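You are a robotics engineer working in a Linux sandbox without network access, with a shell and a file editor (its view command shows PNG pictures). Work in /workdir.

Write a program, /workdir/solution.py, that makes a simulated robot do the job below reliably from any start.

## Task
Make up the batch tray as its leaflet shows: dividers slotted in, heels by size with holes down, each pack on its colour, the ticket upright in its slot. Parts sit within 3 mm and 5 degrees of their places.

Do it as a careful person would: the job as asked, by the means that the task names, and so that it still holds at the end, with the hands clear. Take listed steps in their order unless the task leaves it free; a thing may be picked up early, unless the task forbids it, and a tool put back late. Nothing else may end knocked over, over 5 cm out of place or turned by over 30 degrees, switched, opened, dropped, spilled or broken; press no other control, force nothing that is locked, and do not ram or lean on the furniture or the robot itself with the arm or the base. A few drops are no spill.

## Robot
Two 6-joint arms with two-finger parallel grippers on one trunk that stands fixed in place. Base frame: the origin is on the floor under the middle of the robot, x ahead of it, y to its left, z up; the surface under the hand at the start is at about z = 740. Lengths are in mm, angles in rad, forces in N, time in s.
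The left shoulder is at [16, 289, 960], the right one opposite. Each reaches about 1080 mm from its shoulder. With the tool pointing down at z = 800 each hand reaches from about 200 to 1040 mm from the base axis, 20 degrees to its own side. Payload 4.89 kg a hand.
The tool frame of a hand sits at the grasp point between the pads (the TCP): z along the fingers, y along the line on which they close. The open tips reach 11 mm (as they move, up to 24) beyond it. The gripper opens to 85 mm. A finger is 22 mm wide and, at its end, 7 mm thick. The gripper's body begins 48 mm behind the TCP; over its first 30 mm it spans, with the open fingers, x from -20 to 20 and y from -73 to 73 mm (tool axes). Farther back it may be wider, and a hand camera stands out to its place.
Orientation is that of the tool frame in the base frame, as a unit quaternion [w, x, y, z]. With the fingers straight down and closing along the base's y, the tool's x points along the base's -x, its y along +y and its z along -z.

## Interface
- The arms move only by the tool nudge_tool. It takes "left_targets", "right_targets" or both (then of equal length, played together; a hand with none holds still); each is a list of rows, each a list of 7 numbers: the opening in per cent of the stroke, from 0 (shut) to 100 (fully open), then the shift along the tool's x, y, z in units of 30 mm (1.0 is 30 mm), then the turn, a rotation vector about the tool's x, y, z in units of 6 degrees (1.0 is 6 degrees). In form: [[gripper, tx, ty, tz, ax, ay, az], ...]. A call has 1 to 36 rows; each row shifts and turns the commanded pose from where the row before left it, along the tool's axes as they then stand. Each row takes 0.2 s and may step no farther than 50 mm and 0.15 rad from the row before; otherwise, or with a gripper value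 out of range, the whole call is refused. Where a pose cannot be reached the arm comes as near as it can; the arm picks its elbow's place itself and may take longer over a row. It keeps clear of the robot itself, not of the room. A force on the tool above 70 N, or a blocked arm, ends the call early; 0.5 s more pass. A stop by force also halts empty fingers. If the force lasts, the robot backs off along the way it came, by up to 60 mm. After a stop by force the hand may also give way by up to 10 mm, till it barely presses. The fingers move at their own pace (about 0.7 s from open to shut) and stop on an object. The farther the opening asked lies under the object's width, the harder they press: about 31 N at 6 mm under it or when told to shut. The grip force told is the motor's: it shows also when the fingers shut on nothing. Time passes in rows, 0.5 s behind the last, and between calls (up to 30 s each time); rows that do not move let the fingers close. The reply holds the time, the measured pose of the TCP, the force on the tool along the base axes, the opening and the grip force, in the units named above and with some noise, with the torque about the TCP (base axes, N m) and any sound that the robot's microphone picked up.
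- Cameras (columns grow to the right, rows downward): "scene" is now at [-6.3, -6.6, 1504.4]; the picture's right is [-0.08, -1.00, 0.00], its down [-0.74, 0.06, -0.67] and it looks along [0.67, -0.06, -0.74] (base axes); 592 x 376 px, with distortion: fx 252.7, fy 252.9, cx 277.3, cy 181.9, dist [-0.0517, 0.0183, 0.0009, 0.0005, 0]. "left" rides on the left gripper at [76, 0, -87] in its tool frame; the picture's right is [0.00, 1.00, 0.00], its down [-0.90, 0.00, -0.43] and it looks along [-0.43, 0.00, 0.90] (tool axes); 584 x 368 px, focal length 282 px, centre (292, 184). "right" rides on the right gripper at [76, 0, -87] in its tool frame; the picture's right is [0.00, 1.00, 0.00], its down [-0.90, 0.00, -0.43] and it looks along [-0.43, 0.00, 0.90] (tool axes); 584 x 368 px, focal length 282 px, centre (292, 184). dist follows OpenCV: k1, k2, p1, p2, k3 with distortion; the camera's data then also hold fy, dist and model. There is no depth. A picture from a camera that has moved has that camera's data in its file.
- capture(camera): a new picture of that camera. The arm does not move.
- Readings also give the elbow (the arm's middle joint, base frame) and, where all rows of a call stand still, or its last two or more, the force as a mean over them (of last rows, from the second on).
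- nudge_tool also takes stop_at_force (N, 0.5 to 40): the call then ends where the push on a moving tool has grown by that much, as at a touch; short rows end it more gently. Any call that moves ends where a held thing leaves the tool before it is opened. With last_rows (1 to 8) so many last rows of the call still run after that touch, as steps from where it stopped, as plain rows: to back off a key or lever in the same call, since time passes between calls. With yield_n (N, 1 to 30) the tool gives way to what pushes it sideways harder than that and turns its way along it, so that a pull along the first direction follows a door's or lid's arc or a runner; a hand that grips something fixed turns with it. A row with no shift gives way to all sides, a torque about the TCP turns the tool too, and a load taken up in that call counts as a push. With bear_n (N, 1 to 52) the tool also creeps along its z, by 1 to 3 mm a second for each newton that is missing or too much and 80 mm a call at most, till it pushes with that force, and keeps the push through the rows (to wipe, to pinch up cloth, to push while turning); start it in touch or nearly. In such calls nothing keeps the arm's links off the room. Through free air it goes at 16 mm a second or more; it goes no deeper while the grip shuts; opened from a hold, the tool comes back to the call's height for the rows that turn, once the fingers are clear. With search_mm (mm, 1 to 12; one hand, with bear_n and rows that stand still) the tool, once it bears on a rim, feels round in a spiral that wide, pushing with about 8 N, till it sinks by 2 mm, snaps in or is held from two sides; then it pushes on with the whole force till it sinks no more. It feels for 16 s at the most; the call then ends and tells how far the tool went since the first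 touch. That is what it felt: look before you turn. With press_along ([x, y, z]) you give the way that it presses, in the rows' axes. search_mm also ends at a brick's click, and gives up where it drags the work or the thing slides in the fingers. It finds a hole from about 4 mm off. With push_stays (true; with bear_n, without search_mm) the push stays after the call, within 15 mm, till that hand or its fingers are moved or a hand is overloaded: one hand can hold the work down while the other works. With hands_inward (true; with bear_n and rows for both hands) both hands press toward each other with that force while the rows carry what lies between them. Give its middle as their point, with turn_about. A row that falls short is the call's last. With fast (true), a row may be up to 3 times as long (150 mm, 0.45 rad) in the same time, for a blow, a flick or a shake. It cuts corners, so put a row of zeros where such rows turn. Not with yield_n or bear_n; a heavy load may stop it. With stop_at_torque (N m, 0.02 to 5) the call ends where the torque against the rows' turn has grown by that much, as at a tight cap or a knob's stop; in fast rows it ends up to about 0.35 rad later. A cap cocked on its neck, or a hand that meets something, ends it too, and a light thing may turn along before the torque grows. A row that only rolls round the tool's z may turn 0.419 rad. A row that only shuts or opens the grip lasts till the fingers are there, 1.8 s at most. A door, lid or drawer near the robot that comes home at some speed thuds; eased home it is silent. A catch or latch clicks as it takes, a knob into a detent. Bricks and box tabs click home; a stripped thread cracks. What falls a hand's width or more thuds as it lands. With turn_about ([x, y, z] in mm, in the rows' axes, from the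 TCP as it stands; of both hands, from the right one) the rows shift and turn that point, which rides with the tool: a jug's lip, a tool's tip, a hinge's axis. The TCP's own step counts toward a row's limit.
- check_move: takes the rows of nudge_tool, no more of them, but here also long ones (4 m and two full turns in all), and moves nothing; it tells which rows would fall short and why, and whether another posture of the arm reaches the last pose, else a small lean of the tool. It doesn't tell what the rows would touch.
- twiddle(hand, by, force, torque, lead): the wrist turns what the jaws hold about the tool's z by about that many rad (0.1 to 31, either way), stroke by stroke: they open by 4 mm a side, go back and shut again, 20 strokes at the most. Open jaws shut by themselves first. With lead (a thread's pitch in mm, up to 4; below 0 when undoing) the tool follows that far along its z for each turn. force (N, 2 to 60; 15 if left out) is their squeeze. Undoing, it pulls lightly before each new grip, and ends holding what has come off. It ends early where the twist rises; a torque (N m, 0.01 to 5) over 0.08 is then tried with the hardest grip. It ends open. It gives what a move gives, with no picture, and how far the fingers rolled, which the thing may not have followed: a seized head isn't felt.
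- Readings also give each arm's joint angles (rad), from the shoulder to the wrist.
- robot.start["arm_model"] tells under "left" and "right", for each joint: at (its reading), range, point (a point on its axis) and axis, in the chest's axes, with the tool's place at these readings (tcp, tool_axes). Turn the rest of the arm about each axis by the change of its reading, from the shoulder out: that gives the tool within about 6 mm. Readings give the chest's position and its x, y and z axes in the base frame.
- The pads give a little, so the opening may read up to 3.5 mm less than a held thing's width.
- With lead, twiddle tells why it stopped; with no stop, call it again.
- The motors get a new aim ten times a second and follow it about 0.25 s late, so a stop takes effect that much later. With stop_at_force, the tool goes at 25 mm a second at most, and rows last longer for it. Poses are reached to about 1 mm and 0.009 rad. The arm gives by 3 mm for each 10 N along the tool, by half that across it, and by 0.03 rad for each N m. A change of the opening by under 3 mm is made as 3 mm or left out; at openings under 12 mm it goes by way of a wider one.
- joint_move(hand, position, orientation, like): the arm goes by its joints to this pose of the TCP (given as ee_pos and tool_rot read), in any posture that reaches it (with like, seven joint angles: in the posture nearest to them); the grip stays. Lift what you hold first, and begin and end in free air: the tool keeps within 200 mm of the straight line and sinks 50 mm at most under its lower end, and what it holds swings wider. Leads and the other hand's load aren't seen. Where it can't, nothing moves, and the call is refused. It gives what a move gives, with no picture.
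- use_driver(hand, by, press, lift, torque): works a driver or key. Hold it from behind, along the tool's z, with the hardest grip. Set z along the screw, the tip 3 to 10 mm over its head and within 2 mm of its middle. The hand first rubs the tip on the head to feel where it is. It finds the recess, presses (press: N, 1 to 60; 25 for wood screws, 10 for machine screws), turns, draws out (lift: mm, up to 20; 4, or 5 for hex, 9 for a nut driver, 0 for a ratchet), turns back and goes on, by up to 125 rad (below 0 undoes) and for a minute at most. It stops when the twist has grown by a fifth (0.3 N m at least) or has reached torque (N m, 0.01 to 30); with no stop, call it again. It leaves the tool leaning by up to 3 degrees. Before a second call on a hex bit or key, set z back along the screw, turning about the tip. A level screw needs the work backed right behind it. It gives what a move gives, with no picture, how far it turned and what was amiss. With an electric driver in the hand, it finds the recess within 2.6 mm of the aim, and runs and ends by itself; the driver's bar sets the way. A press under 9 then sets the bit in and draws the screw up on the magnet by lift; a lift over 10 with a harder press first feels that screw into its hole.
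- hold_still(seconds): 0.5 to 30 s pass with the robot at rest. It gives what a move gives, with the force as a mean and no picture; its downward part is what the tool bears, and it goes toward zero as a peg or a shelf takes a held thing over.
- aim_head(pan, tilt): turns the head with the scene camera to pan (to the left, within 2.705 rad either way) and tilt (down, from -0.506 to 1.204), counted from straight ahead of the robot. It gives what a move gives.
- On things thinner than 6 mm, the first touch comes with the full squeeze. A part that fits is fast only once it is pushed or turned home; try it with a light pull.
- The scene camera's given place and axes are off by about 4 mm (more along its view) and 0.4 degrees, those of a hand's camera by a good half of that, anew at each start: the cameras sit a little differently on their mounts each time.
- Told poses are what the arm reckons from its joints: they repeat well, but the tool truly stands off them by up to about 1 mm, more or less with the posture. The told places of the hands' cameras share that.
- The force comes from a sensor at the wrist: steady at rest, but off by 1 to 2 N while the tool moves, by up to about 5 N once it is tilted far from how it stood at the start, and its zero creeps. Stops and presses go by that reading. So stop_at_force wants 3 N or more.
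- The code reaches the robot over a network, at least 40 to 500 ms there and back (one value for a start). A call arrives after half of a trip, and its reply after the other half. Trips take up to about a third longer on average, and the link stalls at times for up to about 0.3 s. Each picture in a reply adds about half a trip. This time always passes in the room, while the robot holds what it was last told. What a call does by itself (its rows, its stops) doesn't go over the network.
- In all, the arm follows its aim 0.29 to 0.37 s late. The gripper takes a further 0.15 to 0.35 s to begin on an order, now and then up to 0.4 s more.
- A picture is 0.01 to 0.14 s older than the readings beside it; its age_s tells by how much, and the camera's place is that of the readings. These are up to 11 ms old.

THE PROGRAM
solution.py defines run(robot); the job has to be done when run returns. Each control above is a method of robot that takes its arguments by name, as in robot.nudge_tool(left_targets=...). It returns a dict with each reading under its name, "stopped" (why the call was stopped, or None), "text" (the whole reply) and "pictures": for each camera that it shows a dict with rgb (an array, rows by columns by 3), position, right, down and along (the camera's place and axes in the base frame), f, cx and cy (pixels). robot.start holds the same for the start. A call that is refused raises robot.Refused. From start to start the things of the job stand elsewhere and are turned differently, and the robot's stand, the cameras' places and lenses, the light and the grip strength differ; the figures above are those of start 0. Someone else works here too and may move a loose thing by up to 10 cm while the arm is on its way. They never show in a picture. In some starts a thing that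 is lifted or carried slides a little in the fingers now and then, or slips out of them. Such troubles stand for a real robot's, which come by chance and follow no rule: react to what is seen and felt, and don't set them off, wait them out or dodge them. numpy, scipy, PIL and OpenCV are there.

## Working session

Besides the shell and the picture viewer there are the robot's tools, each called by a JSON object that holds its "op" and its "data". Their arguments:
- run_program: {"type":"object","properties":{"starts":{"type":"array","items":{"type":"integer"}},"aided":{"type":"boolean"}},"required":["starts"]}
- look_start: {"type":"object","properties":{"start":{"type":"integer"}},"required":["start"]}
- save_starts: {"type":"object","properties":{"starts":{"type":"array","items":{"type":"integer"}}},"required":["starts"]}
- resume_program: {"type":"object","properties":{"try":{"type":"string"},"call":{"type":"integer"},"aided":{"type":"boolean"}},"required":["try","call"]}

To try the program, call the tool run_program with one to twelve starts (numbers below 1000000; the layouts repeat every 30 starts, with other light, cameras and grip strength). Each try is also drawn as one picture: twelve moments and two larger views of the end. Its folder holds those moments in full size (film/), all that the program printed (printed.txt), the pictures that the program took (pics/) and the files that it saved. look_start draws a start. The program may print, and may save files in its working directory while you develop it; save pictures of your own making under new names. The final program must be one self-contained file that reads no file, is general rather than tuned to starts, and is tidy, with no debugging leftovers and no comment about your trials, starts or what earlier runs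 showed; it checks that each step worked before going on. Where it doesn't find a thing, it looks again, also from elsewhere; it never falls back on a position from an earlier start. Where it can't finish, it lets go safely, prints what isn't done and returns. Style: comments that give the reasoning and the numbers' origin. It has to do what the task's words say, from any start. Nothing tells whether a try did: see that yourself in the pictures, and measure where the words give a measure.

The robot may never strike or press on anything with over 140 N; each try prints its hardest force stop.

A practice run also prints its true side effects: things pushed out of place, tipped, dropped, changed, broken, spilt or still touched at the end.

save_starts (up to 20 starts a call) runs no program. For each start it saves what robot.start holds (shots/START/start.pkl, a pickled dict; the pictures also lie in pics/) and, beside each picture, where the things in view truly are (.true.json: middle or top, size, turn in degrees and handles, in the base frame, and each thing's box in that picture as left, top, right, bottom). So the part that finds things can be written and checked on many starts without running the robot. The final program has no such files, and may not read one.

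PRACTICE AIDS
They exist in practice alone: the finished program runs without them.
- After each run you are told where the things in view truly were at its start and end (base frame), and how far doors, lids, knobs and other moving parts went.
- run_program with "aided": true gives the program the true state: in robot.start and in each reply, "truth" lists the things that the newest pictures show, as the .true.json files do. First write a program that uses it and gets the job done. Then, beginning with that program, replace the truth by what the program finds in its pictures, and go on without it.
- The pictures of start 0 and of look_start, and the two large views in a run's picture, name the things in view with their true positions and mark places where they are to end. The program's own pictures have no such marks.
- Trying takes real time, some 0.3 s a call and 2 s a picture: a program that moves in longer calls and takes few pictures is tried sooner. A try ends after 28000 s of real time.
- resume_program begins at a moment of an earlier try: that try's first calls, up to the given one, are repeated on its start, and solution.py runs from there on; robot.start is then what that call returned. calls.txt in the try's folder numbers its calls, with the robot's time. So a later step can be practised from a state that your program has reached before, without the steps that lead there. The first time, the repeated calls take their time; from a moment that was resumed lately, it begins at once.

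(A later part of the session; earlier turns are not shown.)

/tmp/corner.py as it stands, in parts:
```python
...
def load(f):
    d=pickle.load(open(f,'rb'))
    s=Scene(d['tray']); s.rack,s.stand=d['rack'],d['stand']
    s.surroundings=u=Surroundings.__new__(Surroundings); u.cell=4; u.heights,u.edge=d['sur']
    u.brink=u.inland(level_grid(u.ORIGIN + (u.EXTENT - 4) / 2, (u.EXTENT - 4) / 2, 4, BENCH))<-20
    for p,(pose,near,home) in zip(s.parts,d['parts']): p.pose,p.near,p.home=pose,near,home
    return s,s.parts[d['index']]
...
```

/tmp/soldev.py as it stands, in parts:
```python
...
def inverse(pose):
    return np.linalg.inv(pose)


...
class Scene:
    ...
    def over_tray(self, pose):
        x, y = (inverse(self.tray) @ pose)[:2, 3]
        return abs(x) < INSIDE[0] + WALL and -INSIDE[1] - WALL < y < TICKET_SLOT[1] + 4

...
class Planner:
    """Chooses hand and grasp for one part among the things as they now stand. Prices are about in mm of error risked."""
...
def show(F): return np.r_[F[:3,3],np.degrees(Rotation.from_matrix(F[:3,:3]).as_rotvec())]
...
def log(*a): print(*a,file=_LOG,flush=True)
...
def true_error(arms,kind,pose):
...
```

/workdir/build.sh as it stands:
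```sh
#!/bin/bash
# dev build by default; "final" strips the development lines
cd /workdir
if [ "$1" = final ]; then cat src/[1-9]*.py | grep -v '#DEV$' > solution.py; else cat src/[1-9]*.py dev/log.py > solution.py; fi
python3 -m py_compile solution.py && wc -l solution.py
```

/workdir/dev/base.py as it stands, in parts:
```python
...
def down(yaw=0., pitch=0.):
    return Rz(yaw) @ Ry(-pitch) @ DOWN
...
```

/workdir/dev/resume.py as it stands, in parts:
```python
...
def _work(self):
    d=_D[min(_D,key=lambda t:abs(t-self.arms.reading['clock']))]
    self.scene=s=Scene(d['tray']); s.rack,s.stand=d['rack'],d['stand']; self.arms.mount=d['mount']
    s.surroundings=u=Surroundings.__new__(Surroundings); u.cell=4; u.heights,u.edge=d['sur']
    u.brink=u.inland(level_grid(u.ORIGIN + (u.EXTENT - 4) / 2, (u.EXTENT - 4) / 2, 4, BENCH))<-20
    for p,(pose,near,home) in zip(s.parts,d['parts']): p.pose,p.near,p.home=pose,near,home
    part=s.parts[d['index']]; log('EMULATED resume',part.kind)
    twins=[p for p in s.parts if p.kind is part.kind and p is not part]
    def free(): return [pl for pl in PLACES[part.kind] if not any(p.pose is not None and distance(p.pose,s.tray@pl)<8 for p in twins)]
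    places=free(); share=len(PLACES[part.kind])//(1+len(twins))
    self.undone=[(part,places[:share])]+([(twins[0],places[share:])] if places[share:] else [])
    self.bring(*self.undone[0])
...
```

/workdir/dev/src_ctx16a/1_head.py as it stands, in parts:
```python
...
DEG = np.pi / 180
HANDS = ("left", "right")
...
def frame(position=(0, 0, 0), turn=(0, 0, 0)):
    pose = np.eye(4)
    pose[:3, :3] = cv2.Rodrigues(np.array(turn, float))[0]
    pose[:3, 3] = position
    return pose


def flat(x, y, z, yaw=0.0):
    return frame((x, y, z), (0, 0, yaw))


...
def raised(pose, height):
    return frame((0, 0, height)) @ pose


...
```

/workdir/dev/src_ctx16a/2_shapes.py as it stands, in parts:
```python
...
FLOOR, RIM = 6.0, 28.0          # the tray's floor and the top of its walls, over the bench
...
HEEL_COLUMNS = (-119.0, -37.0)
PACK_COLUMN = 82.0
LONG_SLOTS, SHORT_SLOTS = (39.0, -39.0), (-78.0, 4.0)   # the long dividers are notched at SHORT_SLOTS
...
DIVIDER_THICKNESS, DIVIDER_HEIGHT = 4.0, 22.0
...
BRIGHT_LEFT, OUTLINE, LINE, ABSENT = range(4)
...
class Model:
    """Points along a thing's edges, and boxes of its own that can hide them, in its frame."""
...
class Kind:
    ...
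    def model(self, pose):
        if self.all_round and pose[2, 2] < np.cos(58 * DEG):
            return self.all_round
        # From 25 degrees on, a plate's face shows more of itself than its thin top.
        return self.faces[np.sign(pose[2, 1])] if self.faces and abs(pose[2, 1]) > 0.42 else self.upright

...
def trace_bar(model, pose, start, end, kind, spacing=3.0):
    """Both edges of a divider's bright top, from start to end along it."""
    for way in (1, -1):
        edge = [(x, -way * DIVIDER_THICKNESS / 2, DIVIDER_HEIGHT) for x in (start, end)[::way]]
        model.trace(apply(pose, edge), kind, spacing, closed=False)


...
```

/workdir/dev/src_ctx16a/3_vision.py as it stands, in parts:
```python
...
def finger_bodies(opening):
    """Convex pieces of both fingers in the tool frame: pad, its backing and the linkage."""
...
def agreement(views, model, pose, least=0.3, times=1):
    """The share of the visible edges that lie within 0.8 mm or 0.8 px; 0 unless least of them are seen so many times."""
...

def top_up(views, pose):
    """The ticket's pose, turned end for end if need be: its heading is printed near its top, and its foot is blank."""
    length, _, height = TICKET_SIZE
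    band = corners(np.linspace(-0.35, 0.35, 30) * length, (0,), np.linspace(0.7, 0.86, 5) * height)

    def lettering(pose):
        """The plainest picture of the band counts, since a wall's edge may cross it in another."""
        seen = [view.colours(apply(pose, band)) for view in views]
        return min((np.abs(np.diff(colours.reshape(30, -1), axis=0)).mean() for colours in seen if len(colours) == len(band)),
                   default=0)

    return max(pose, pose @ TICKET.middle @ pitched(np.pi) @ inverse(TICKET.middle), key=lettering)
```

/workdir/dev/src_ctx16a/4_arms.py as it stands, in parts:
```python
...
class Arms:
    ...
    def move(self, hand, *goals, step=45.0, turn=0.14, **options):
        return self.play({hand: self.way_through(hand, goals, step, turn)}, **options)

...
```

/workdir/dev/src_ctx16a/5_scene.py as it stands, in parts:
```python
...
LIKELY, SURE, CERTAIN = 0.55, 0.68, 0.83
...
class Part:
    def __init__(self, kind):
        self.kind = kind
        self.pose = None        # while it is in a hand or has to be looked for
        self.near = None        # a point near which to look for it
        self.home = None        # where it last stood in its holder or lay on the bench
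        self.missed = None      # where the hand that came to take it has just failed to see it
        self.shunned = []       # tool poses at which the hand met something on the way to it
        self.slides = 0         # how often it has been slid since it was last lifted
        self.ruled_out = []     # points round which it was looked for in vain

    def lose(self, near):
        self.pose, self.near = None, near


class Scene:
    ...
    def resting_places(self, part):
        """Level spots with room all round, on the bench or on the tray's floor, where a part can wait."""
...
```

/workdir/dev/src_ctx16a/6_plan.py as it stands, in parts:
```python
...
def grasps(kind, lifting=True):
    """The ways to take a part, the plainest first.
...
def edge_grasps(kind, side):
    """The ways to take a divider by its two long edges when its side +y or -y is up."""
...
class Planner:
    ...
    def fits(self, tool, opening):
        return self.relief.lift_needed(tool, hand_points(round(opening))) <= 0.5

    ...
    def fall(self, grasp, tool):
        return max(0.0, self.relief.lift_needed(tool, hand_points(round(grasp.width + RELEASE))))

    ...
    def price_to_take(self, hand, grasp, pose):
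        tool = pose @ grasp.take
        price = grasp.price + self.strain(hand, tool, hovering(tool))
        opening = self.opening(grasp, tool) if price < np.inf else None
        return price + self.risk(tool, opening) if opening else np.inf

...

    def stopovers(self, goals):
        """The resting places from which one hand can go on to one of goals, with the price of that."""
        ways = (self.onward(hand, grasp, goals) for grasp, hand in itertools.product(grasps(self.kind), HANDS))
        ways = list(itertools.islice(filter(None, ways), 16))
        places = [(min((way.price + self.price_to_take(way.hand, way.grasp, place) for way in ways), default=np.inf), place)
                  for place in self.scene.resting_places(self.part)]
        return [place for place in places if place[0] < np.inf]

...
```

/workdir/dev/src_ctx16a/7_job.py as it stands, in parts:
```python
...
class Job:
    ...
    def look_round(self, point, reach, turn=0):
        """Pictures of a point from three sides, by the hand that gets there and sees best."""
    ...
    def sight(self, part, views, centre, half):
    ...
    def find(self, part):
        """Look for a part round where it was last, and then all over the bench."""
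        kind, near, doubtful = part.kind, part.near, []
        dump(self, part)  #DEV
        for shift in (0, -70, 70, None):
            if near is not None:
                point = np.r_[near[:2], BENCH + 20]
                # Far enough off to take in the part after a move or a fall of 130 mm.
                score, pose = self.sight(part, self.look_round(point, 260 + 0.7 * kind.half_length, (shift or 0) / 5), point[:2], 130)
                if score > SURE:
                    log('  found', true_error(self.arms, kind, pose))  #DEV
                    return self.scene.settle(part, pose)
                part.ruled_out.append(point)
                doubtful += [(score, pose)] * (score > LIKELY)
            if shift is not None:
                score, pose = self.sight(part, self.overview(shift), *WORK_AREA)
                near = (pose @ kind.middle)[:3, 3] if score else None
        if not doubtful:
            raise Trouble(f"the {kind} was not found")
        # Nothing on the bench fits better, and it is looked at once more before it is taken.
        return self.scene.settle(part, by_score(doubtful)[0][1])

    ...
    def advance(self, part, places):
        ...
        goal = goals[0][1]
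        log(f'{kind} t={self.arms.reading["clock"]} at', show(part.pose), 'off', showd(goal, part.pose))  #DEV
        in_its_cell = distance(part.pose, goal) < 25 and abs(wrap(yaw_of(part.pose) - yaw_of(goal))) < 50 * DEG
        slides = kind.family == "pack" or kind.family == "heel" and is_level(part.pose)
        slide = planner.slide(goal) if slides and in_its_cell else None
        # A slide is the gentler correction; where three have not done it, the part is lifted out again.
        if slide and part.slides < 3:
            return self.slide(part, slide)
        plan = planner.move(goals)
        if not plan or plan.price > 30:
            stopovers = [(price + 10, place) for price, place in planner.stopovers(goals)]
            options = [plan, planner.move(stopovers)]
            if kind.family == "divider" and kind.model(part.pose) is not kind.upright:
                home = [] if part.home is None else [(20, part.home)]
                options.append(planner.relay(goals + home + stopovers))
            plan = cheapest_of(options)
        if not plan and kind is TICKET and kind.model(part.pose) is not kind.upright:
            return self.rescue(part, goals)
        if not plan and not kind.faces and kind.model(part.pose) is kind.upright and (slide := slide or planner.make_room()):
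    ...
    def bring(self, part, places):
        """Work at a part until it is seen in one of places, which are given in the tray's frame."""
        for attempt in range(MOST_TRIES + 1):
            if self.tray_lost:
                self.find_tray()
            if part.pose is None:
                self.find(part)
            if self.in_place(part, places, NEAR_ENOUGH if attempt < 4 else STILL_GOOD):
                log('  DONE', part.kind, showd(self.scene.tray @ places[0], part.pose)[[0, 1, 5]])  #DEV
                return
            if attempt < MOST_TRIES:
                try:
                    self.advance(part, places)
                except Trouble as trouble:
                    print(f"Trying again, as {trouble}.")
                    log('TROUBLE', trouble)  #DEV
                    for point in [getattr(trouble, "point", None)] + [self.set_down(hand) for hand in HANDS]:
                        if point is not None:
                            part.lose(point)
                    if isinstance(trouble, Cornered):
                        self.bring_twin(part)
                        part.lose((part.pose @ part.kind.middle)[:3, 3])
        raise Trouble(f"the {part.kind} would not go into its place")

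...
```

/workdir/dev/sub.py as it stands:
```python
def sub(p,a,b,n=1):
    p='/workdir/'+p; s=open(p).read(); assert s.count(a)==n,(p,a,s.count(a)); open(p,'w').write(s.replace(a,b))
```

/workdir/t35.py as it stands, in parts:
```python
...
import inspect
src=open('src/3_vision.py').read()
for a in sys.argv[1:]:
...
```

```bash
cd /workdir && ls runs/081_start3047 | head -60; grep -n -E "found|TROUBLE|plan|upright|tumbled|DONE|dump" runs/081_start3047/log.txt | head -60; echo; grep -n -E "found|TROUBLE|plan|upright|tumbled|DONE|dump" runs/081_start3017/log.txt | head -70
```

```text
cal.pickle
calls.txt
film
film.png
log.txt
p002.pkl
p003.pkl
p005.pkl
p006.pkl
p008.pkl
p009.pkl
p012.pkl
p014.pkl
p016.pkl
p019.pkl
p021.pkl
p023.pkl
p026.pkl
p028.pkl
p030.pkl
p033.pkl
p035.pkl
p037.pkl
p039.pkl
p045.pkl
p054.pkl
p056.pkl
p062.pkl
p071.pkl
p073.pkl
p080.pkl
p082.pkl
p084.pkl
p086.pkl
p093.pkl
p095.pkl
p097.pkl
p099.pkl
p105.pkl
p119.pkl
p121.pkl
p123.pkl
p125.pkl
p131.pkl
p145.pkl
p147.pkl
p149.pkl
p151.pkl
p157.pkl
p171.pkl
p173.pkl
p175.pkl
p177.pkl
p183.pkl
p197.pkl
p199.pkl
p201.pkl
p203.pkl
p209.pkl
p223.pkl
28:  upright white pack 0.94 [ 904.26 -178.5   740.     -0.     -0.   -163.26]
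29:  found TRUE-est [-0.6  0.7  0.2] yaw 0.3 tilt 0
33:  upright ticket 0.94 [880.14 139.3  747.98  -0.    -0.   -90.02]
34:  found TRUE-est [-0.7 -0.1 -0.5] yaw 0.0 tilt 0
37:  plan Plan left price 3.9 grasp 0.0 to [ 0. 39.  6.  0.]
56:  DONE long divider [ 0.   -0.14 -0.04]
58:  plan Plan left price 4.1 grasp 0.0 to [  0. -39.   6.  -0.]
78:  DONE long divider [-0.    0.43  0.01]
80:  plan Plan left price 4.6 grasp 0.0 to [-78.   0.   6.  90.]
87:TROUBLE the part has left the fingers
91:  upright short divider 0.59 [ 660.83  242.3   740.     -0.     -0.   -166.85]
92:  tumbled 0.93 [ 660.85  242.48  742.17    1.9     0.27 -166.71]
93:  found TRUE-est [-0.3 -0.6  3. ] yaw 179.9 tilt 178
95:  plan Plan left price 4.3 grasp 0.0 to [-78.   0.   6.  90.]
102:TROUBLE the part has left the fingers
106:  upright short divider 0.56 [ 660.09  238.7   740.     -0.     -0.   -168.84]
107:  tumbled 0.94 [659.8  238.91 742.73   0.06  -1.2   11.38]
108:  found TRUE-est [0.4 0.  0.3] yaw -0.4 tilt 178
110:  plan Plan left price 4.7 grasp 0.0 to [-78.   0.   6.  90.]
133:  upright short divider 0.91 [687.17 249.82 746.     0.     0.   178.57]
134:  found TRUE-est [ 0.2 -0.2  0. ] yaw -179.6 tilt 180
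136:  plan Plan left price 4.2 grasp 0.0 to [-78.   0.   6.  90.]
158:  upright short divider 0.93 [686.85 249.91 746.     0.     0.   178.72]
159:  found TRUE-est [-0.1 -0.1  0. ] yaw -179.7 tilt 180
161:  plan Plan left price 4.2 grasp 0.0 to [-78.  -0.   6.  90.]
183:  upright short divider 0.93 [685.06 250.81 746.     0.     0.    -1.2 ]
184:  found TRUE-est [0.9 0.2 0. ] yaw 0.2 tilt 180
186:  plan Plan left price 4.6 grasp 0.0 to [-78.   0.   6.  90.]
209:  upright short divider 0.86 [684.73 251.14 746.     0.     0.   178.98]
210:  found TRUE-est [-1.3 -0.9  0. ] yaw -180.0 tilt 180
212:  plan Plan left price 4.2 grasp 0.0 to [-78.   0.   6.  90.]
234:  upright short divider 0.91 [686.76 251.02 746.     0.     0.    -1.21]
235:  found TRUE-est [ 0.2 -0.   0. ] yaw 0.2 tilt 180
237:  plan Plan left price 4.6 grasp 0.0 to [-78.   0.   6.  90.]
259:  upright short divider 0.91 [685.34 251.51 746.     0.     0.   178.99]
260:  found TRUE-est [-0.6 -0.5  0. ] yaw -180.0 tilt 180
262:  plan Plan left price 4.2 grasp 0.0 to [-78.  -0.   6.  90.]
284:  upright short divider 0.91 [687.   251.77 746.     0.     0.   178.86]
285:  found TRUE-est [ 1.  -0.2  0. ] yaw -179.9 tilt 180

28:  upright ticket 0.97 [880.13 140.39 747.97   0.     0.   -89.43]
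29:  found TRUE-est [ 0.4 -0.1 -0.5] yaw -0.6 tilt 0
32:  plan Plan left price 3.9 grasp 0.0 to [ 0. 39.  6.  0.]
51:  DONE long divider [-0.    0.38 -0.08]
53:  plan Plan left price 4.1 grasp 0.0 to [  0. -39.   6.   0.]
73:  DONE long divider [-0.    0.13  0.03]
75:  plan Plan left price 4.6 grasp 0.0 to [-78.  -0.   6.  90.]
81:TROUBLE the part has left the fingers
85:  upright short divider 0.98 [685.84 252.   746.     0.     0.    -1.65]
86:  found TRUE-est [0.2 0.  0. ] yaw -0.4 tilt 0
88:  plan Plan left price 4.6 grasp 0.0 to [-78.  -0.   6.  90.]
95:TROUBLE the part has left the fingers
99:  upright short divider 0.45 [735.1  280.46 746.     0.     0.    -1.52]
100:  tumbled 0.92 [ 671.69  232.52  758.65 -125.99  -12.99    4.03]
101:  found TRUE-est [-0.3  0.2 -0.1] yaw 0.1 tilt 127
115:  upright short divider 0.64 [666.23 254.61 746.     0.     0.     8.56]
116:  tumbled 0.93 [ 667.58  254.49  743.08    2.23    0.16 -171.24]
117:  found TRUE-est [ 0.4  0.4 -0.1] yaw -179.7 tilt 178
119:  plan Plan left price 4.2 grasp 0.0 to [-78.  -0.   6.  90.]
126:TROUBLE the part has left the fingers
130:  upright short divider 0.91 [659.23 235.19 740.     0.     0.   178.72]
131:  found TRUE-est [-0.8  0.2  0. ] yaw -179.7 tilt 180
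133:  plan Plan left price 4.2 grasp 0.0 to [-78.  -0.   6.  90.]
159:  upright short divider 0.87 [ 672.     71.78  746.     -0.     -0.   -178.66]
160:  found TRUE-est [-0.  -0.2  0. ] yaw 179.7 tilt 180
162:  plan Plan left price 4.6 grasp 0.0 to [-78.  -0.   6.  90.]
191:  upright short divider 0.86 [634.37  70.66 746.     0.     0.     1.59]
192:  found TRUE-est [-0.4 -0.7  0. ] yaw 0.4 tilt 180
194:  plan Plan left price 4.9 grasp 0.0 to [-78.   0.   6.  90.]
218:  upright short divider 0.92 [686.   252.15 746.     0.     0.   178.2 ]
219:  found TRUE-est [-0.   0.2  0. ] yaw 179.8 tilt 180
221:  plan Plan left price 4.2 grasp 0.0 to [-78.  -0.   6.  90.]
243:  upright short divider 0.92 [685.52 253.09 746.     0.     0.    -1.52]
244:  found TRUE-est [ 0.5 -0.1  0. ] yaw -0.5 tilt 180
246:  plan Plan left price 4.6 grasp 0.0 to [-78.   0.   6.  90.]
269:  upright short divider 0.91 [684.91 253.49 746.     0.     0.    -1.56]
270:  found TRUE-est [ 1.1 -0.5  0. ] yaw -0.4 tilt 180
```

```bash
cd /workdir && cat > /tmp/p1.py <<'EOF'
exec(open('dev/sub.py').read())
sub('src/3_vision.py','''def top_up(views, pose):
''','''def on_wrong_edge(views, kind, pose):
    """Whether a divider that stands on an edge is upside down: a long one has its notches up, and a short one down.

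    At the notches' places, a plain top agrees by 0.89 or more and a notched one by 0.67 at most.
    """
    if kind.family != "divider" or kind.model(pose) is not kind.upright:
        return False
    bridges = Model()
    for x in SHORT_SLOTS if kind.name == "long" else LONG_SLOTS:
        trace_bar(bridges, frame(), x - 2.8, x + 2.8, BRIGHT_LEFT, 1.0)
    plain = agreement(views, bridges, pose)
    return plain > 0.78 if kind.name == "long" else 0 < plain < 0.78


def top_up(views, pose):
''')
sub('src/5_scene.py','''        self.ruled_out = []     # points round which it was looked for in vain

    def lose(self, near):
        self.pose, self.near = None, near
''','''        self.ruled_out = []     # points round which it was looked for in vain
        self.inverted = False   # a divider that has landed on its wrong edge

    def lose(self, near):
        self.pose, self.near, self.inverted = None, near, False
''')
sub('src/7_job.py','''                score, pose = self.sight(part, self.look_round(point, 260 + 0.7 * kind.half_length, (shift or 0) / 5), point[:2], 130)
                if score > SURE:
                    log('  found', true_error(self.arms, kind, pose))  #DEV
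''','''                views = self.look_round(point, 260 + 0.7 * kind.half_length, (shift or 0) / 5)
                score, pose = self.sight(part, views, point[:2], 130)
                if score > SURE:
                    part.inverted = part.dropped and on_wrong_edge(views, kind, pose)
                    log('  found', true_error(self.arms, kind, pose), 'INVERTED' * part.inverted)  #DEV
''')
sub('src/6_plan.py','''    def stopovers(self, goals):
''','''    def toppling(self):
        """For a divider on its wrong edge: a move that leaves it to fall on its side, where it can be taken by its edges.

        It would balance at 10 degrees, and is let go at 22.
        """
        goals = []
        for place, side in itertools.product(self.scene.resting_places(self.part), (1, -1)):
            lying = raised(place, DIVIDER_THICKNESS / 2) @ frame(turn=(side * np.pi / 2, 0, 0))
            shallow = (grasp for grasp in edge_grasps(self.kind, side) if self.fits(lying @ grasp.take, grasp.width))
            prices = [self.price_to_take(hand, grasp, lying) for grasp in itertools.islice(shallow, 4) for hand in HANDS]
            goals.append((min(prices, default=np.inf), raised(place, 1) @ frame(turn=(side * 22 * DEG, 0, 0))))
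        return self.move(goals)

    def stopovers(self, goals):
''')
EOF
python3 /tmp/p1.py; grep -n "Dropped" src/*.py; sed -n 1,81p src/1_head.py; cat src/4_arms.py
```

```text
src/4_arms.py:24:class Dropped(Trouble):
src/4_arms.py:147:                raise Dropped(self.pose(hand)[:3, 3])
src/7_job.py:618:            with contextlib.suppress(Dropped):
"""Make up the batch tray: dividers, heels, packs and ticket, in the leaflet's order.

Every thing is found by fitting a model of its edges to pictures of the hand cameras. Since loose
things can be moved meanwhile, a part is looked at right before it is taken, and the tray right
before the part goes in. The part is then measured where it lies, and corrected if it is off. One
that is gone from its place or from the fingers is looked for and taken again, however it lies.

Lengths are in mm, angles in rad, forces in N; a pose is a 4 x 4 matrix in the base frame.
"""
import collections
import contextlib
import copy
import functools
import itertools

import cv2
import numpy as np
from scipy import ndimage
from scipy.spatial import ConvexHull
from scipy.spatial.transform import Rotation

DEG = np.pi / 180
HANDS = ("left", "right")
SIDE = {"left": 1, "right": -1}
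OTHER = {"left": "right", "right": "left"}


# ------------------------------------------------------------------------------------ poses

def frame(position=(0, 0, 0), turn=(0, 0, 0)):
    pose = np.eye(4)
    pose[:3, :3] = cv2.Rodrigues(np.array(turn, float))[0]
    pose[:3, 3] = position
    return pose


def flat(x, y, z, yaw=0.0):
    return frame((x, y, z), (0, 0, yaw))


def pitched(angle):
    return frame(turn=(0, angle, 0))


def raised(pose, height):
    return frame((0, 0, height)) @ pose


def inverse(pose):
    return np.linalg.inv(pose)


def apply(pose, points):
    return np.asarray(points, float) @ pose[:3, :3].T + pose[:3, 3]


def offset(a, b):
    """Shift and rotation vector that lead from pose a to pose b, in a's axes."""
    step = inverse(a) @ b
    return np.r_[step[:3, 3], Rotation.from_matrix(step[:3, :3]).as_rotvec()]


def distance(a, b):
    return np.linalg.norm(a[:2, 3] - b[:2, 3])


def yaw_of(pose):
    return np.arctan2(pose[1, 0], pose[0, 0])


def is_level(pose):
    return pose[2, 2] > np.cos(0.5 * DEG)


def wrap(angle):
    return (angle + np.pi) % (2 * np.pi) - np.pi


def corners(xs, ys, zs):
    return np.array(list(itertools.product(xs, ys, zs)), float)


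# ------------------------------------------------------------------------------------- arms

STROKE = 85.0
DOWN = frame(turn=(0, np.pi, 0))        # fingers down, the camera toward -x
CAMERA_IN_TOOL = np.array([76.0, 0.0, -87.9])
CAMERA_TILT = 25.5 * DEG
# From robot.start["arm_model"]: where each arm's first axis stands, its two long links, how far the
# wrist lies to the side of them and ahead of them, and the length from the wrist to the TCP.
ARM_BASE = (60.0, 420.0, 960.0)
UPPER_ARM, FOREARM = 425.0, 392.0
WRIST_ASIDE, WRIST_AHEAD, TOOL_LENGTH = 134.0, 100.0, 242.0
ROLL_LIMIT = 3.054


class Trouble(Exception):
    """A step did not work."""


class Cornered(Trouble):
    """The fingers cannot get at a part."""


class Dropped(Trouble):
    def __init__(self, point):
        super().__init__("the part has left the fingers")
        self.point = point


class Posture:
    """How an arm stands, elbow up, with its tool at a pose."""

    def __init__(self, hand, pose):
        base, axis = np.multiply(ARM_BASE, (1, SIDE[hand], 1)), pose[:3, 2]
        wrist = pose[:3, 3] - TOOL_LENGTH * axis
        self.radius = np.linalg.norm((wrist - base)[:2])
        self.heading = (np.arctan2(*(wrist - base)[1::-1])
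                        + SIDE[hand] * np.arcsin(min(1.0, WRIST_ASIDE / self.radius)))
        aside = np.array([-np.sin(self.heading), np.cos(self.heading), 0])
        ahead = np.cross(axis, aside)
        ahead /= np.linalg.norm(ahead)
        self.knuckle = wrist - WRIST_AHEAD * ahead
        self.stretch = np.linalg.norm(self.knuckle + SIDE[hand] * WRIST_ASIDE * aside - base)
        self.roll = np.arctan2(np.cross(ahead, pose[:3, 0]) @ axis, -ahead @ pose[:3, 0])

    def possible(self, spare=0.0):
        """With a little in hand at full stretch and at the wrist's stop, and not folded onto itself."""
        return (self.stretch < UPPER_ARM + FOREARM - 6 - spare and abs(self.roll) < ROLL_LIMIT - 0.06
                and self.radius > 280)


def drawn_in(hand, pose):
    """The pose, shifted toward the arm's base as far as it has to be for the arm to reach it."""
    inward = np.r_[np.multiply(ARM_BASE, (1, SIDE[hand], 1))[:2] - pose[:2, 3], 0]
    while Posture(hand, pose).stretch > UPPER_ARM + FOREARM - 6:
        pose = frame(0.002 * inward) @ pose
    return pose


def lean_and_yaw(pose):
    """A tool's turn as a yaw about the vertical, followed by a lean about a level axis."""
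    axis = np.cross((0, 0, -1), pose[:3, 2])
    sine = np.linalg.norm(axis)
    lean = axis * np.arctan2(sine, -pose[2, 2]) / max(sine, 1e-9)
    return lean, yaw_of(frame(turn=-lean) @ pose @ DOWN)


def path(hand, start, goal, step, turn):
    """Poses along the straight line to goal. The yaw goes the way round that the wrist allows."""
    (lean0, yaw0), (lean1, yaw1) = lean_and_yaw(start), lean_and_yaw(goal)
    a, b = Posture(hand, start), Posture(hand, goal)
    swing = b.roll - a.roll + b.heading - a.heading
    swing += wrap(yaw1 - yaw0 - swing)
    shift = goal[:3, 3] - start[:3, 3]
    count = int(max(np.linalg.norm(shift) / step, (abs(swing) + np.linalg.norm(lean1 - lean0)) / turn)) + 1
    return [frame(start[:3, 3] + t * shift, lean0 + t * (lean1 - lean0)) @ flat(0, 0, 0, yaw0 + t * swing) @ DOWN
            for t in np.arange(1, count + 1) / count]


def camera_at(position, yaw, pitch):
    """The tool pose that puts the hand camera there, looking pitch ahead of straight down."""
    return flat(*position, yaw) @ pitched(CAMERA_TILT - pitch) @ DOWN @ frame(-CAMERA_IN_TOOL)


def camera_on(target, reach, yaw, slant):
    """Look at target from reach away, slant off the vertical. It shows above the fingers in the picture."""
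    ray = np.array([np.sin(slant) * np.cos(yaw), np.sin(slant) * np.sin(yaw), -np.cos(slant)])
    return camera_at(target - reach * ray, yaw, slant + 10 * DEG)


class Arms:
    """Moves the hands to poses in the base frame and takes their pictures."""

    def __init__(self, robot):
        self.robot, self.reading = robot, robot.start
        self.aim = {hand: self.pose(hand) for hand in HANDS}    # where nudge_tool's next rows start from
        self.opening = {hand: STROKE for hand in HANDS}
        self.load = {hand: None for hand in HANDS}      # the width of what a hand holds
        self.mount = {hand: np.zeros(6) for hand in HANDS}
        # A picture's median is mostly 80 to 150. In an overexposed camera, white spills over its edge by up to 1.5 px.
        self.spill = {hand: np.interp(np.median(robot.start["pictures"][hand]["rgb"]), (150, 200), (0, 1.5)) for hand in HANDS}

    def pose(self, hand):
        w, x, y, z = self.reading[f"{hand}_tool_rot"]
        return frame(self.reading[f"{hand}_ee_pos"], Rotation.from_quat([x, y, z, w]).as_rotvec())

    def width(self, hand):
        return self.reading[f"{hand}_gripper_width"]

    def rows(self, hand, way):
        steps = [offset(a, b) / np.repeat([30, 6 * DEG], 3) for a, b in zip([self.aim[hand]] + way, way)]
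        return [[100 * self.opening[hand] / STROKE] + step.tolist() for step in steps]

    def way_through(self, hand, goals, step, turn):
        return [pose for start, goal in zip((self.aim[hand],) + goals, goals) for pose in path(hand, start, goal, step, turn)]

    def reaches(self, hand, *goals):
        """Ask the robot, which also knows where an arm would meet the trunk."""
        rows = self.rows(hand, self.way_through(hand, goals, 150.0, 0.4))
        return "every row is in reach" in self.robot.check_move(**{f"{hand}_targets": rows})["text"]

    def play(self, poses, **options):
        """Run each hand through its list of poses. Returns why that was stopped, if it was."""
        count = max(map(len, poses.values()))
        rows = {hand: self.rows(hand, way + way[-1:] * (count - len(way))) for hand, way in poses.items()}
        for first in range(0, count, 36):
            try:
                self.reading = self.robot.nudge_tool(
                    **{f"{hand}_targets": rows[hand][first:first + 36] for hand in rows}, **options)
            except self.robot.Refused as refusal:
                self.aim = {hand: self.pose(hand) for hand in HANDS}
                raise Trouble(f"a move was refused ({refusal})") from None
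            # A row that falls short ends the call too, but only the text tells of it.
            stop = self.reading["stopped"] or ("out of reach" if "out of reach" in self.reading["text"] else None)
            if stop:
                break
        for hand, way in poses.items():
            # A pose is reached to about a millimetre, so a reading only pulls the reckoned aim part of
            # the way. After a stop, or where the arm fell short, the reading is all there is.
            miss = offset(way[-1], self.pose(hand))
            lost = stop or "bear_n" in options or np.linalg.norm(miss[:3]) > 4 or np.linalg.norm(miss[3:]) > 2 * DEG
            miss *= 1.0 if lost else 0.0 if options else 0.3
            self.aim[hand] = way[-1] @ frame(miss[:3], miss[3:])
        for hand in HANDS:
            if self.load[hand] and not self.grips(hand, self.load[hand]):
                self.load[hand] = None
                raise Dropped(self.pose(hand)[:3, 3])
        return stop

    def grips(self, hand, width):
        """Empty fingers go on to the opening asked, 7 mm under the width; on a thing they stop at most 3.5 mm under it."""
        stop = self.reading["stopped"] or ""
        return max(0.7, width - 5) < self.width(hand) < width + 3 and not ("left the tool" in stop and f"{hand} hand" in stop)

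    def move(self, hand, *goals, step=45.0, turn=0.14, **options):
        return self.play({hand: self.way_through(hand, goals, step, turn)}, **options)

    def move_both(self, goals):
        return self.play({hand: path(hand, self.aim[hand], goal, 45.0, 0.14) for hand, goal in goals.items()})

    def grip(self, hand, opening):
        """Set the fingers and wait for them."""
        self.opening[hand] = float(np.clip(opening, 0, STROKE))
        self.play({hand: [self.aim[hand]] * 3})

    def shut_on(self, hand, width):
        """Grip a thing of that width with the full squeeze. Returns whether it is there."""
        self.grip(hand, width - 7)
        if self.grips(hand, width):
            self.load[hand] = self.width(hand)
        return bool(self.load[hand])

    def let_go(self, hand, margin):
        width, self.load[hand] = self.load[hand] or self.width(hand), None
        self.grip(hand, width + margin)

    def view(self, hand):
        view = View(hand, self.robot.capture(camera=hand)["pictures"][hand], self.mount[hand], self.spill[hand])
        for other in HANDS:
            for body in finger_bodies(self.width(other)) + (HAND_BODIES if other != hand else []):
                view.hide(apply(self.pose(other), body))
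        return view
```

```bash
cd /workdir && cat > /tmp/p2.py <<'EOF'
exec(open('dev/sub.py').read())
sub('src/7_job.py','part.inverted = part.dropped and on_wrong_edge','part.inverted = part.fallen and on_wrong_edge')
sub('src/5_scene.py','''        self.inverted = False   # a divider that has landed on its wrong edge
''','''        self.fallen = False     # whether it has ever come down anywhere but where it was meant to
        self.inverted = False   # whether it is a divider that has landed on its wrong edge
''')
sub('src/7_job.py','''                        if point is not None:
                            part.lose(point)
''','''                        if point is not None:
                            part.fallen = True
                            part.lose(point)
''')
sub('src/7_job.py','''        plan = planner.move(goals)
        if not plan or plan.price > 30:
''','''        if part.inverted:
            plan = planner.toppling()
        elif not (plan := planner.move(goals)) or plan.price > 30:
''')
EOF
python3 /tmp/p2.py
sed -i "s/part=s.parts\[d\['index'\]\]; log/part=s.parts[d['index']]; part.fallen=True; log/" dev/resume.py
ls runs/081_start3047/s*.pkl runs/081_start3017/s*.pkl | tr '\n' ' '; sed -n 80,112p runs/081_start3047/log.txt
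```

```text
runs/081_start3017/s023.pkl runs/081_start3017/s029.pkl runs/081_start3017/s046.pkl runs/081_start3017/s063.pkl runs/081_start3017/s069.pkl runs/081_start3017/s075.pkl runs/081_start3017/s082.pkl runs/081_start3017/s088.pkl runs/081_start3017/s101.pkl runs/081_start3017/s107.pkl runs/081_start3017/s114.pkl runs/081_start3017/s120.pkl runs/081_start3017/s141.pkl runs/081_start3017/s147.pkl runs/081_start3017/s168.pkl runs/081_start3017/s174.pkl runs/081_start3017/s194.pkl runs/081_start3017/s200.pkl runs/081_start3017/s220.pkl runs/081_start3017/s226.pkl runs/081_start3017/s246.pkl runs/081_start3047/s023.pkl runs/081_start3047/s030.pkl runs/081_start3047/s037.pkl runs/081_start3047/s054.pkl runs/081_start3047/s071.pkl runs/081_start3047/s078.pkl runs/081_start3047/s084.pkl runs/081_start3047/s091.pkl runs/081_start3047/s097.pkl runs/081_start3047/s117.pkl runs/081_start3047/s123.pkl runs/081_start3047/s143.pkl runs/081_start3047/s149.pkl runs/081_start3047/s169.pkl runs/081_start3047/s175.pkl runs/081_start3047/s195.pkl runs/081_start3047/s201.pkl runs/081_start3047/s221.pkl runs/081_start3047/s227.pkl runs/081_start3047/s247.pkl runs/081_start3047/s253.pkl runs/081_start3047/s273.pkl   plan Plan left price 4.6 grasp 0.0 to [-78.   0.   6.  90.]
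  #73 picture left
  look 0.98 [ 0.63 -0.47 -0.05] TRUE-est [-0.1  0.5  0. ] yaw -0.5 tilt 0
  grip 4.0 of 4.0 opening 22 [0.1, 0.1, -0.2]
  short by 0.1
  carry lifts [0 0 0 0 0 0 0 0 0 0 0 0 0 0 0 0]
  EMULATED DROP at row 2
TROUBLE the part has left the fingers
  #80 picture left
  #82 picture left
  #84 picture left
  upright short divider 0.59 [ 660.83  242.3   740.     -0.     -0.   -166.85]
  tumbled 0.93 [ 660.85  242.48  742.17    1.9     0.27 -166.71]
  found TRUE-est [-0.3 -0.6  3. ] yaw 179.9 tilt 178
short divider t=213.0 at [ 660.83  242.3   740.     -0.     -0.   -166.85] off [172.34 -72.01  -6.     0.     0.   101.74]
  plan Plan left price 4.3 grasp 0.0 to [-78.   0.   6.  90.]
  #86 picture left
  look 0.98 [-4.93 -0.19  0.11] TRUE-est [ 4.6 -0.5  3. ] yaw 179.7 tilt 178
  grip 4.0 of 4.0 opening 22 [-0.1, 0.1, 0.4]
  short by 0.3
  carry lifts [0 0 0 0 0 0 0 0 0 0 0 0 0 0 0 0 0 0]
  EMULATED DROP at row 2
TROUBLE the part has left the fingers
  #93 picture left
  #95 picture left
  #97 picture left
  upright short divider 0.56 [ 660.09  238.7   740.     -0.     -0.   -168.84]
  tumbled 0.94 [659.8  238.91 742.73   0.06  -1.2   11.38]
  found TRUE-est [0.4 0.  0.3] yaw -0.4 tilt 178
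short divider t=272.2 at [659.8  238.91 742.73   0.06  -1.2   11.38] off [168.98 -70.9   -3.27  -0.88  -0.96 -80.03]
  plan Plan left price 4.7 grasp 0.0 to [-78.   0.   6.  90.]
  #99 picture left
  look 0.97 [-1.16  0.14 -0.  ] TRUE-est [ 1.6 -0.1 -0.6] yaw -0.4 tilt 178
```

```bash
cd /workdir && python3 dev/resume.py 081_start3047:91 081_start3017:114 081_start3047:117 && tail -3 solution.py | cut -c1-150
```

```text
_r2=run
def run(robot):
    robot.start['pictures']={h:dict(rgb=np.zeros(3)) for h in HANDS}; _r2(robot)
```

{"op": "resume_program", "data": {"try": "081_start3047", "call": 90, "aided": true}}

```text
start 3047: the program ran to its end; ended at 1393 s after 168 calls; force stops 0; side effects: none; picture: runs/082_start3047/film.png
truly, at the start (base frame, mm): wooden batch tray middle [673.0, 78.0, 754.0], turned 1.0 degrees; small bare heel middle [639.0, -435.0, 748.0], turned 94.0 degrees; small bare heel middle [876.0, 414.0, 748.0], turned -65.0 degrees; banded pack of grey covers middle [570.0, -260.0, 751.0], turned -19.0 degrees; medium bare heel middle [542.0, 484.0, 749.0], turned 146.0 degrees; medium bare heel middle [693.0, -363.0, 749.0], turned 23.0 degrees; banded pack of white covers middle [905.0, -179.0, 751.0], turned -163.0 degrees; large bare heel middle [864.0, -314.0, 751.0], turned -72.0 degrees; large bare heel middle [669.0, 478.0, 751.0], turned -141.0 degrees; banded pack of red covers middle [704.0, -154.0, 751.0], turned -74.0 degrees; long divider middle [688.0, 341.0, 757.0], turned -2.0 degrees; short divider middle [686.0, 281.0, 757.0], turned -2.0 degrees; long divider middle [687.0, 311.0, 757.0], turned -2.0 degrees; short divider middle [686.0, 251.0, 757.0], turned -2.0 degrees; yellow batch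 ticket middle [880.0, 140.0, 775.0], turned -90.0 degrees; feed plate middle [660.0, -510.0, 761.0], turned 0.0 degrees
truly, at the end (base frame, mm): wooden batch tray middle [671.0, 78.0, 754.0], turned 1.0 degrees; small bare heel middle [639.0, -435.0, 748.0], turned 94.0 degrees; small bare heel middle [876.0, 414.0, 748.0], turned -65.0 degrees; banded pack of grey covers middle [570.0, -260.0, 751.0], turned -19.0 degrees; medium bare heel middle [542.0, 484.0, 749.0], turned 146.0 degrees; medium bare heel middle [693.0, -363.0, 749.0], turned 23.0 degrees; banded pack of white covers middle [905.0, -179.0, 751.0], turned -163.0 degrees; large bare heel middle [864.0, -314.0, 751.0], turned -72.0 degrees; large bare heel middle [669.0, 478.0, 751.0], turned -141.0 degrees; banded pack of red covers middle [704.0, -154.0, 751.0], turned -74.0 degrees; long divider middle [673.0, 32.0, 757.0], turned 1.0 degrees; short divider middle [675.0, 71.0, 757.0], turned 91.0 degrees; long divider middle [670.0, 109.0, 757.0], turned 1.0 degrees; short divider middle [661.0, 243.0, 754.0], turned 13.0 degrees; yellow batch ticket middle [880.0, 140.0, 775.0], turned -90.0 degrees; star nut middle [563.0, -650.0, 749.0], turned -90.0 degrees
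Trying again, as there is no way to take the short divider.
Trying again, as there is no way to take the short divider.
Trying again, as there is no way to take the short divider.
Trying again, as there is no way to take the short divider.
Trying again, as there is no way to take the short divider.
Trying again, as there is no way to take the short divider.
Trying again, as there is no way to take the short divider.
Trying again, as there is no way to take the short divider.
Trying again, as there is no way to take the short divider.
Trying again, as there is no way to take the short divider.
Trying again, as there is no way to take the short divider.
Trying again, as there is no way to take the short divider.
Trying again, as there is no way to take the short divider.
Trying again, as there is no way to take the short divider.
Trying again, as there is no way to take the short divider.
Trying again, as there is no way to take the short divider.
Trying again, as there is no way to take the short divider.
Trying again, as there is no way to take the short divider.
Trying again, as there is no way to take the short divider.
Trying again, as there is no way to take the short divider.
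Trying again, as there is no way to take the short divider.
Trying again, as there is no way to take the short divider.
Trying again, as there is no way to take the short divider.
Trying again, as there is no way to take the short divider.
Stopped, as the short divider would not go into its place. Not done: short divider, short divider.
```

```bash
cd /workdir && head -20 runs/082_start3047/log.txt; ls runs/082_start3047/s*.pkl | head -5; cat /tmp/corner.py | head -50
```

```text
EMULATED resume short divider
  #2 picture left
  #4 picture left
  #6 picture left
  upright short divider 0.57 [660.84 242.43 740.     0.     0.    12.83]
  tumbled 0.92 [ 660.74  242.58  742.32    2.06    0.31 -167.04]
  found TRUE-est [-0.6 -0.4  0.7] yaw -180.0 tilt 178 INVERTED
short divider t=270.7 at [ 660.74  242.58  742.32    2.06    0.31 -167.04] off [172.63 -71.93  -3.68  -1.29   0.98 101.54]
TROUBLE there is no way to take the short divider
short divider t=270.7 at [686.25 280.98 746.     0.     0.    -1.48] off [210.38 -16.37   0.    -0.    -0.   -92.88]
  plan Plan left price 4.8 grasp 0.0 to [ 4.  0.  6. 90.]
  #8 picture left
  look 0.99 [ 0.04 -0.2   0.01] TRUE-est [-0.3  0.2  0. ] yaw 0.5 tilt 0
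  grip 4.0 of 4.0 opening 22 [0.2, -0.1, 0.1]
  short by 0.1
  carry lifts [0 0 0 0 0 0 0 0 0 0 0 0 0 0 0 0]
  #14 picture left
  held TRUE-est [0.8 0.4 0.3] yaw -0.5 tilt 0
  tray 0.97 [-0.12 -0.31 -0.01]
  fine [ 0.01 -0.01 -0.01]
runs/082_start3047/s000.pkl
runs/082_start3047/s006.pkl
runs/082_start3047/s023.pkl
runs/082_start3047/s029.pkl
runs/082_start3047/s035.pkl
import sys,os,pickle,time; os.chdir('/tmp'); sys.path.insert(0,'/tmp')
from soldev import *
from multiprocessing import Pool
def load(f):
    d=pickle.load(open(f,'rb'))
    s=Scene(d['tray']); s.rack,s.stand=d['rack'],d['stand']
    s.surroundings=u=Surroundings.__new__(Surroundings); u.cell=4; u.heights,u.edge=d['sur']
    u.brink=u.inland(level_grid(u.ORIGIN + (u.EXTENT - 4) / 2, (u.EXTENT - 4) / 2, 4, BENCH))<-20
    for p,(pose,near,home) in zip(s.parts,d['parts']): p.pose,p.near,p.home=pose,near,home
    return s,s.parts[d['index']]
def test(a):
    lying,gap,dy=a
    s,p=load('/workdir/runs/074_start3051/s217.pkl'); k=p.kind
    half=11 if lying else 2
    p.pose=s.tray@flat(-168-gap-half,dy,2 if lying else 11,np.pi/2)@frame(turn=(lying*np.pi/2,0,0))@inverse(k.middle)
    pl=Planner(s,p); goals=[(0,s.tray@q) for q in PLACES[k][2:]]
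    plan=pl.move(goals)
    if not plan:
        st=[(pr+10,q) for pr,q in pl.stopovers(goals)]
        plan=pl.move(st) or (lying and pl.relay(goals+st+[(20,p.home)]))
    return a,(round(plan.price) if plan else None)
if __name__=='__main__':
    s,p=load('/workdir/runs/074_start3051/s217.pkl'); print(show(inverse(s.tray)@s.rack))
    with Pool(os.cpu_count()) as P:
        R=P.map(test,[(l,g,dy) for l in (0,1) for dy in (0,25) for g in (1,3,5,7,9,11,13,15,18,22,26)])
    for r in R: print(r)
```

```bash
cd /workdir && ./build.sh && cp solution.py /tmp/soldev.py && cat > /tmp/top1.py <<'EOF'
from corner import *
s,p=load('/workdir/runs/082_start3047/s006.pkl')
pl=Planner(s,p)
R=s.resting_places(p); print(len(R),[show(inverse(s.tray)@r)[[0,1,2,5]] for r in R])
import glob
for f in sorted(glob.glob('/workdir/runs/075_*/s*.pkl')):
    s,p=load(f)
    if p.kind.family=='divider' and p.pose is not None and any(q.pose is not None for q in s.parts) and s.surroundings.heights is not None:
        R=s.resting_places(p); t=time.time(); plan=Planner(s,p).toppling()
        print(f[-22:],p.kind,len(R),sum(not s.over_tray(r) for r in R),plan and (round(plan.price),show(inverse(s.tray)@plan.goal)),round(time.time()-t,1))
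EOF
cd /tmp && python3 top1.py 2>&1 | tail -60
```

```text
2500 solution.py
8 [array([-37.,   0.,   6.,   0.]), array([-37.,   0.,   6., 180.]), array([  0., -78.,   6.,   0.]), array([  0., -78.,   6., 180.]), array([0., 0., 6., 0.]), array([  0.,   0.,   6., 180.]), array([ 0., 78.,  6.,  0.]), array([  0.,  78.,   6., 180.])]
```

```bash
cd /tmp && cat > /tmp/top2.py <<'EOF'
from corner import *
s,p=load('/workdir/runs/082_start3047/s006.pkl')
self=Planner(s,p)
for place, side in itertools.product(self.scene.resting_places(self.part), (1, -1)):
    lying = raised(place, DIVIDER_THICKNESS / 2) @ frame(turn=(side * np.pi / 2, 0, 0))
    shallow = (grasp for grasp in edge_grasps(self.kind, side) if self.fits(lying @ grasp.take, grasp.width))
    prices = [self.price_to_take(hand, grasp, lying) for grasp in itertools.islice(shallow, 4) for hand in HANDS]
    goal=raised(place, 1) @ frame(turn=(side * 22 * DEG, 0, 0))
    g=grasps(p.kind)
    print(show(inverse(s.tray)@place)[[0,1,5]],side,np.round(prices),[round(self.fall(q,goal@q.hold),1) for q in g[:4]], min(self.fall(q,goal@q.hold) for q in g))
print(finger_bodies(6))
EOF
python3 top2.py; grep -n "def finger_bodies" -B8 -A22 /workdir/src/*.py; ls -d /workdir/runs/07[0-9]_* | sed 's/_start.*//' | uniq -c
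```

```text
[-37.   0.   0.] 1 [] [0.0, 0.0, 0.0, 0.0] 0.0
[-37.   0.   0.] -1 [inf inf inf inf inf inf inf inf] [0.0, 0.0, 0.0, 0.0] 0.0
[-37.   0. 180.] 1 [inf inf inf inf inf inf inf inf] [0.0, 0.0, 0.0, 0.0] 0.0
[-37.   0. 180.] -1 [] [0.0, 0.0, 0.0, 0.0] 0.0
[  0. -78.   0.] 1 [inf inf inf inf inf inf inf inf] [0.0, 0.0, 0.0, 0.0] 0.0
[  0. -78.   0.] -1 [inf inf inf inf inf inf inf inf] [0.0, 0.0, 0.0, 0.0] 0.0
[  0. -78. 180.] 1 [inf inf inf inf inf inf inf inf] [0.0, 0.0, 0.0, 0.0] 0.0
[  0. -78. 180.] -1 [inf inf inf inf inf inf inf inf] [0.0, 0.0, 0.0, 0.0] 0.0
[0. 0. 0.] 1 [] [0.0, 0.0, 0.0, 0.0] 0.0
[0. 0. 0.] -1 [] [0.0, 0.0, 0.0, 0.0] 0.0
[  0.   0. 180.] 1 [] [0.0, 0.0, 0.0, 0.0] 0.0
[  0.   0. 180.] -1 [] [0.0, 0.0, 0.0, 0.0] 0.0
[ 0. 78.  0.] 1 [inf inf inf inf inf inf inf inf] [0.0, 0.0, 0.0, 0.0] 0.0
[ 0. 78.  0.] -1 [inf inf inf inf inf inf inf inf] [0.0, 0.0, 0.0, 0.0] 0.0
[  0.  78. 180.] 1 [inf inf inf inf inf inf inf inf] [0.0, 0.0, 0.0, 0.0] 0.0
[  0.  78. 180.] -1 [inf inf inf inf inf inf inf inf] [0.0, 0.0, 0.0, 0.0] 0.0
[array([[-11.  ,   3.  , -13.55],
       [-11.  ,   3.  ,  24.45],
       [-11.  ,  10.  , -13.55],
       [-11.  ,  10.  ,  24.45],
       [ 11.  ,   3.  , -13.55],
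       [ 11.  ,   3.  ,  24.45],
       [ 11.  ,  10.  , -13.55],
       [ 11.  ,  10.  ,  24.45]]), array([[ -8.  ,  10.  , -17.55],
       [ -8.  ,  10.  ,  19.45],
       [  8.  ,  10.  , -17.55],
       [  8.  ,  10.  ,  19.45],
       [ -8.  ,  16.5 , -17.55],
       [ -8.  ,  16.5 ,  15.45],
       [  8.  ,  16.5 , -17.55],
       [  8.  ,  16.5 ,  15.45]]), array([[-15.  ,   3.  , -16.55],
       [-15.  ,  36.  , -16.55],
       [ 15.  ,   3.  , -16.55],
       [ 15.  ,  36.  , -16.55],
       [-20.  ,   7.  , -72.  ],
       [-20.  ,  70.  , -72.  ],
       [ 20.  ,   7.  , -72.  ],
       [ 20.  ,  70.  , -72.  ]]), array([[-11.  ,  -3.  , -13.55],
       [-11.  ,  -3.  ,  24.45],
       [-11.  , -10.  , -13.55],
       [-11.  , -10.  ,  24.45],
       [ 11.  ,  -3.  , -13.55],
       [ 11.  ,  -3.  ,  24.45],
       [ 11.  , -10.  , -13.55],
       [ 11.  , -10.  ,  24.45]]), array([[ -8.  , -10.  , -17.55],
       [ -8.  , -10.  ,  19.45],
       [  8.  , -10.  , -17.55],
       [  8.  , -10.  ,  19.45],
       [ -8.  , -16.5 , -17.55],
       [ -8.  , -16.5 ,  15.45],
       [  8.  , -16.5 , -17.55],
       [  8.  , -16.5 ,  15.45]]), array([[-15.  ,  -3.  , -16.55],
       [-15.  , -36.  , -16.55],
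       [ 15.  ,  -3.  , -16.55],
       [ 15.  , -36.  , -16.55],
       [-20.  ,  -7.  , -72.  ],
       [-20.  , -70.  , -72.  ],
       [ 20.  ,  -7.  , -72.  ],
       [ 20.  , -70.  , -72.  ]])]
/workdir/src/3_vision.py-4-BURNT = 248     # a colour this bright has run into the camera's limit
/workdir/src/3_vision.py-5-
/workdir/src/3_vision.py-6-
/workdir/src/3_vision.py-7-def tip_reach(opening):
/workdir/src/3_vision.py-8-    """How far the finger tips stand beyond the TCP: they swing on 57.5 mm links."""
/workdir/src/3_vision.py-9-    return np.sqrt(57.5 ** 2 - (opening / 2 - 5.5) ** 2) - 33.0
/workdir/src/3_vision.py-10-
/workdir/src/3_vision.py-11-
/workdir/src/3_vision.py:12:def finger_bodies(opening):
/workdir/src/3_vision.py-13-    """Convex pieces of both fingers in the tool frame: pad, its backing and the linkage."""
/workdir/src/3_vision.py-14-    y, tip = opening / 2, tip_reach(opening)
/workdir/src/3_vision.py-15-    finger = [corners((-11, 11), (y, y + 7), (tip - 38, tip)),
/workdir/src/3_vision.py-16-              np.r_[corners((-8, 8), (y + 7,), (tip - 42, tip - 5)), corners((-8, 8), (y + 13.5,), (tip - 42, tip - 9))],
/workdir/src/3_vision.py-17-              np.r_[corners((-15, 15), (y, y + 33), (tip - 41,)), corners((-20, 20), (7, 70), (-72,))]]
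/workdir/src/3_vision.py-18-    return finger + [piece * (1, -1, 1) for piece in finger]
/workdir/src/3_vision.py-19-
/workdir/src/3_vision.py-20-
/workdir/src/3_vision.py-21-HAND_BODIES = [np.r_[corners((-20, 20), (-20, 20), (-48,)), corners((-56, 42), (-72, 72), (-80, -95)),
/workdir/src/3_vision.py-22-                     corners((-56, 56), (-56, 56), (-300,))],
/workdir/src/3_vision.py-23-               corners((40, 100), (-24, 24), (-80, -130))]
/workdir/src/3_vision.py-24-
/workdir/src/3_vision.py-25-
/workdir/src/3_vision.py-26-class View:
/workdir/src/3_vision.py-27-    """A hand camera's picture, with its place and the parts of it that hands and loads hide."""
/workdir/src/3_vision.py-28-
/workdir/src/3_vision.py-29-    def __init__(self, hand, picture, mount, spill=0.0):
/workdir/src/3_vision.py-30-        axes = np.column_stack([picture["right"], picture["down"], picture["along"]])
/workdir/src/3_vision.py-31-        self.told = frame(picture["position"], Rotation.from_matrix(axes).as_rotvec())
/workdir/src/3_vision.py-32-        self.hand, self.mount, self.spill = hand, mount, spill
/workdir/src/3_vision.py-33-        self.f = picture["f"]
/workdir/src/3_vision.py-34-        # The given centre counts from the picture's corner, the arrays from the first pixel's middle.
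      1 /workdir/runs/070
      1 /workdir/runs/071
      8 /workdir/runs/072
     10 /workdir/runs/073
      4 /workdir/runs/074
     10 /workdir/runs/075
      1 /workdir/runs/076
      6 /workdir/runs/077
      6 /workdir/runs/078
      1 /workdir/runs/079
```

```bash
cd /workdir && cat > /tmp/p3.py <<'EOF'
import re
s=open('src/6_plan.py').read()
a=s.index('    def toppling(self):'); b=s.index('    def stopovers(self, goals):')
s=s[:a]+'''    def toppling(self):
        """For a divider on its wrong edge: a move that lets it fall on its side, so that it can be handed over.

        It would balance at 10 degrees, and is let go at 22. Across the tray's top the fingers have room all round it.
        """
        return self.move([(0, self.scene.tray @ flat(x, 0, RIM + 1, way * np.pi / 2) @ frame(turn=(side * 22 * DEG, 0, 0)))
                          for x, way, side in itertools.product((PACK_COLUMN, HEEL_COLUMNS[1]), (1, -1), (1, -1))])

'''+s[b:]
open('src/6_plan.py','w').write(s)
EOF
python3 /tmp/p3.py; python3 dev/resume.py 081_start3047:91 081_start3017:114 081_start3047:117
```

```text
(no output)
```

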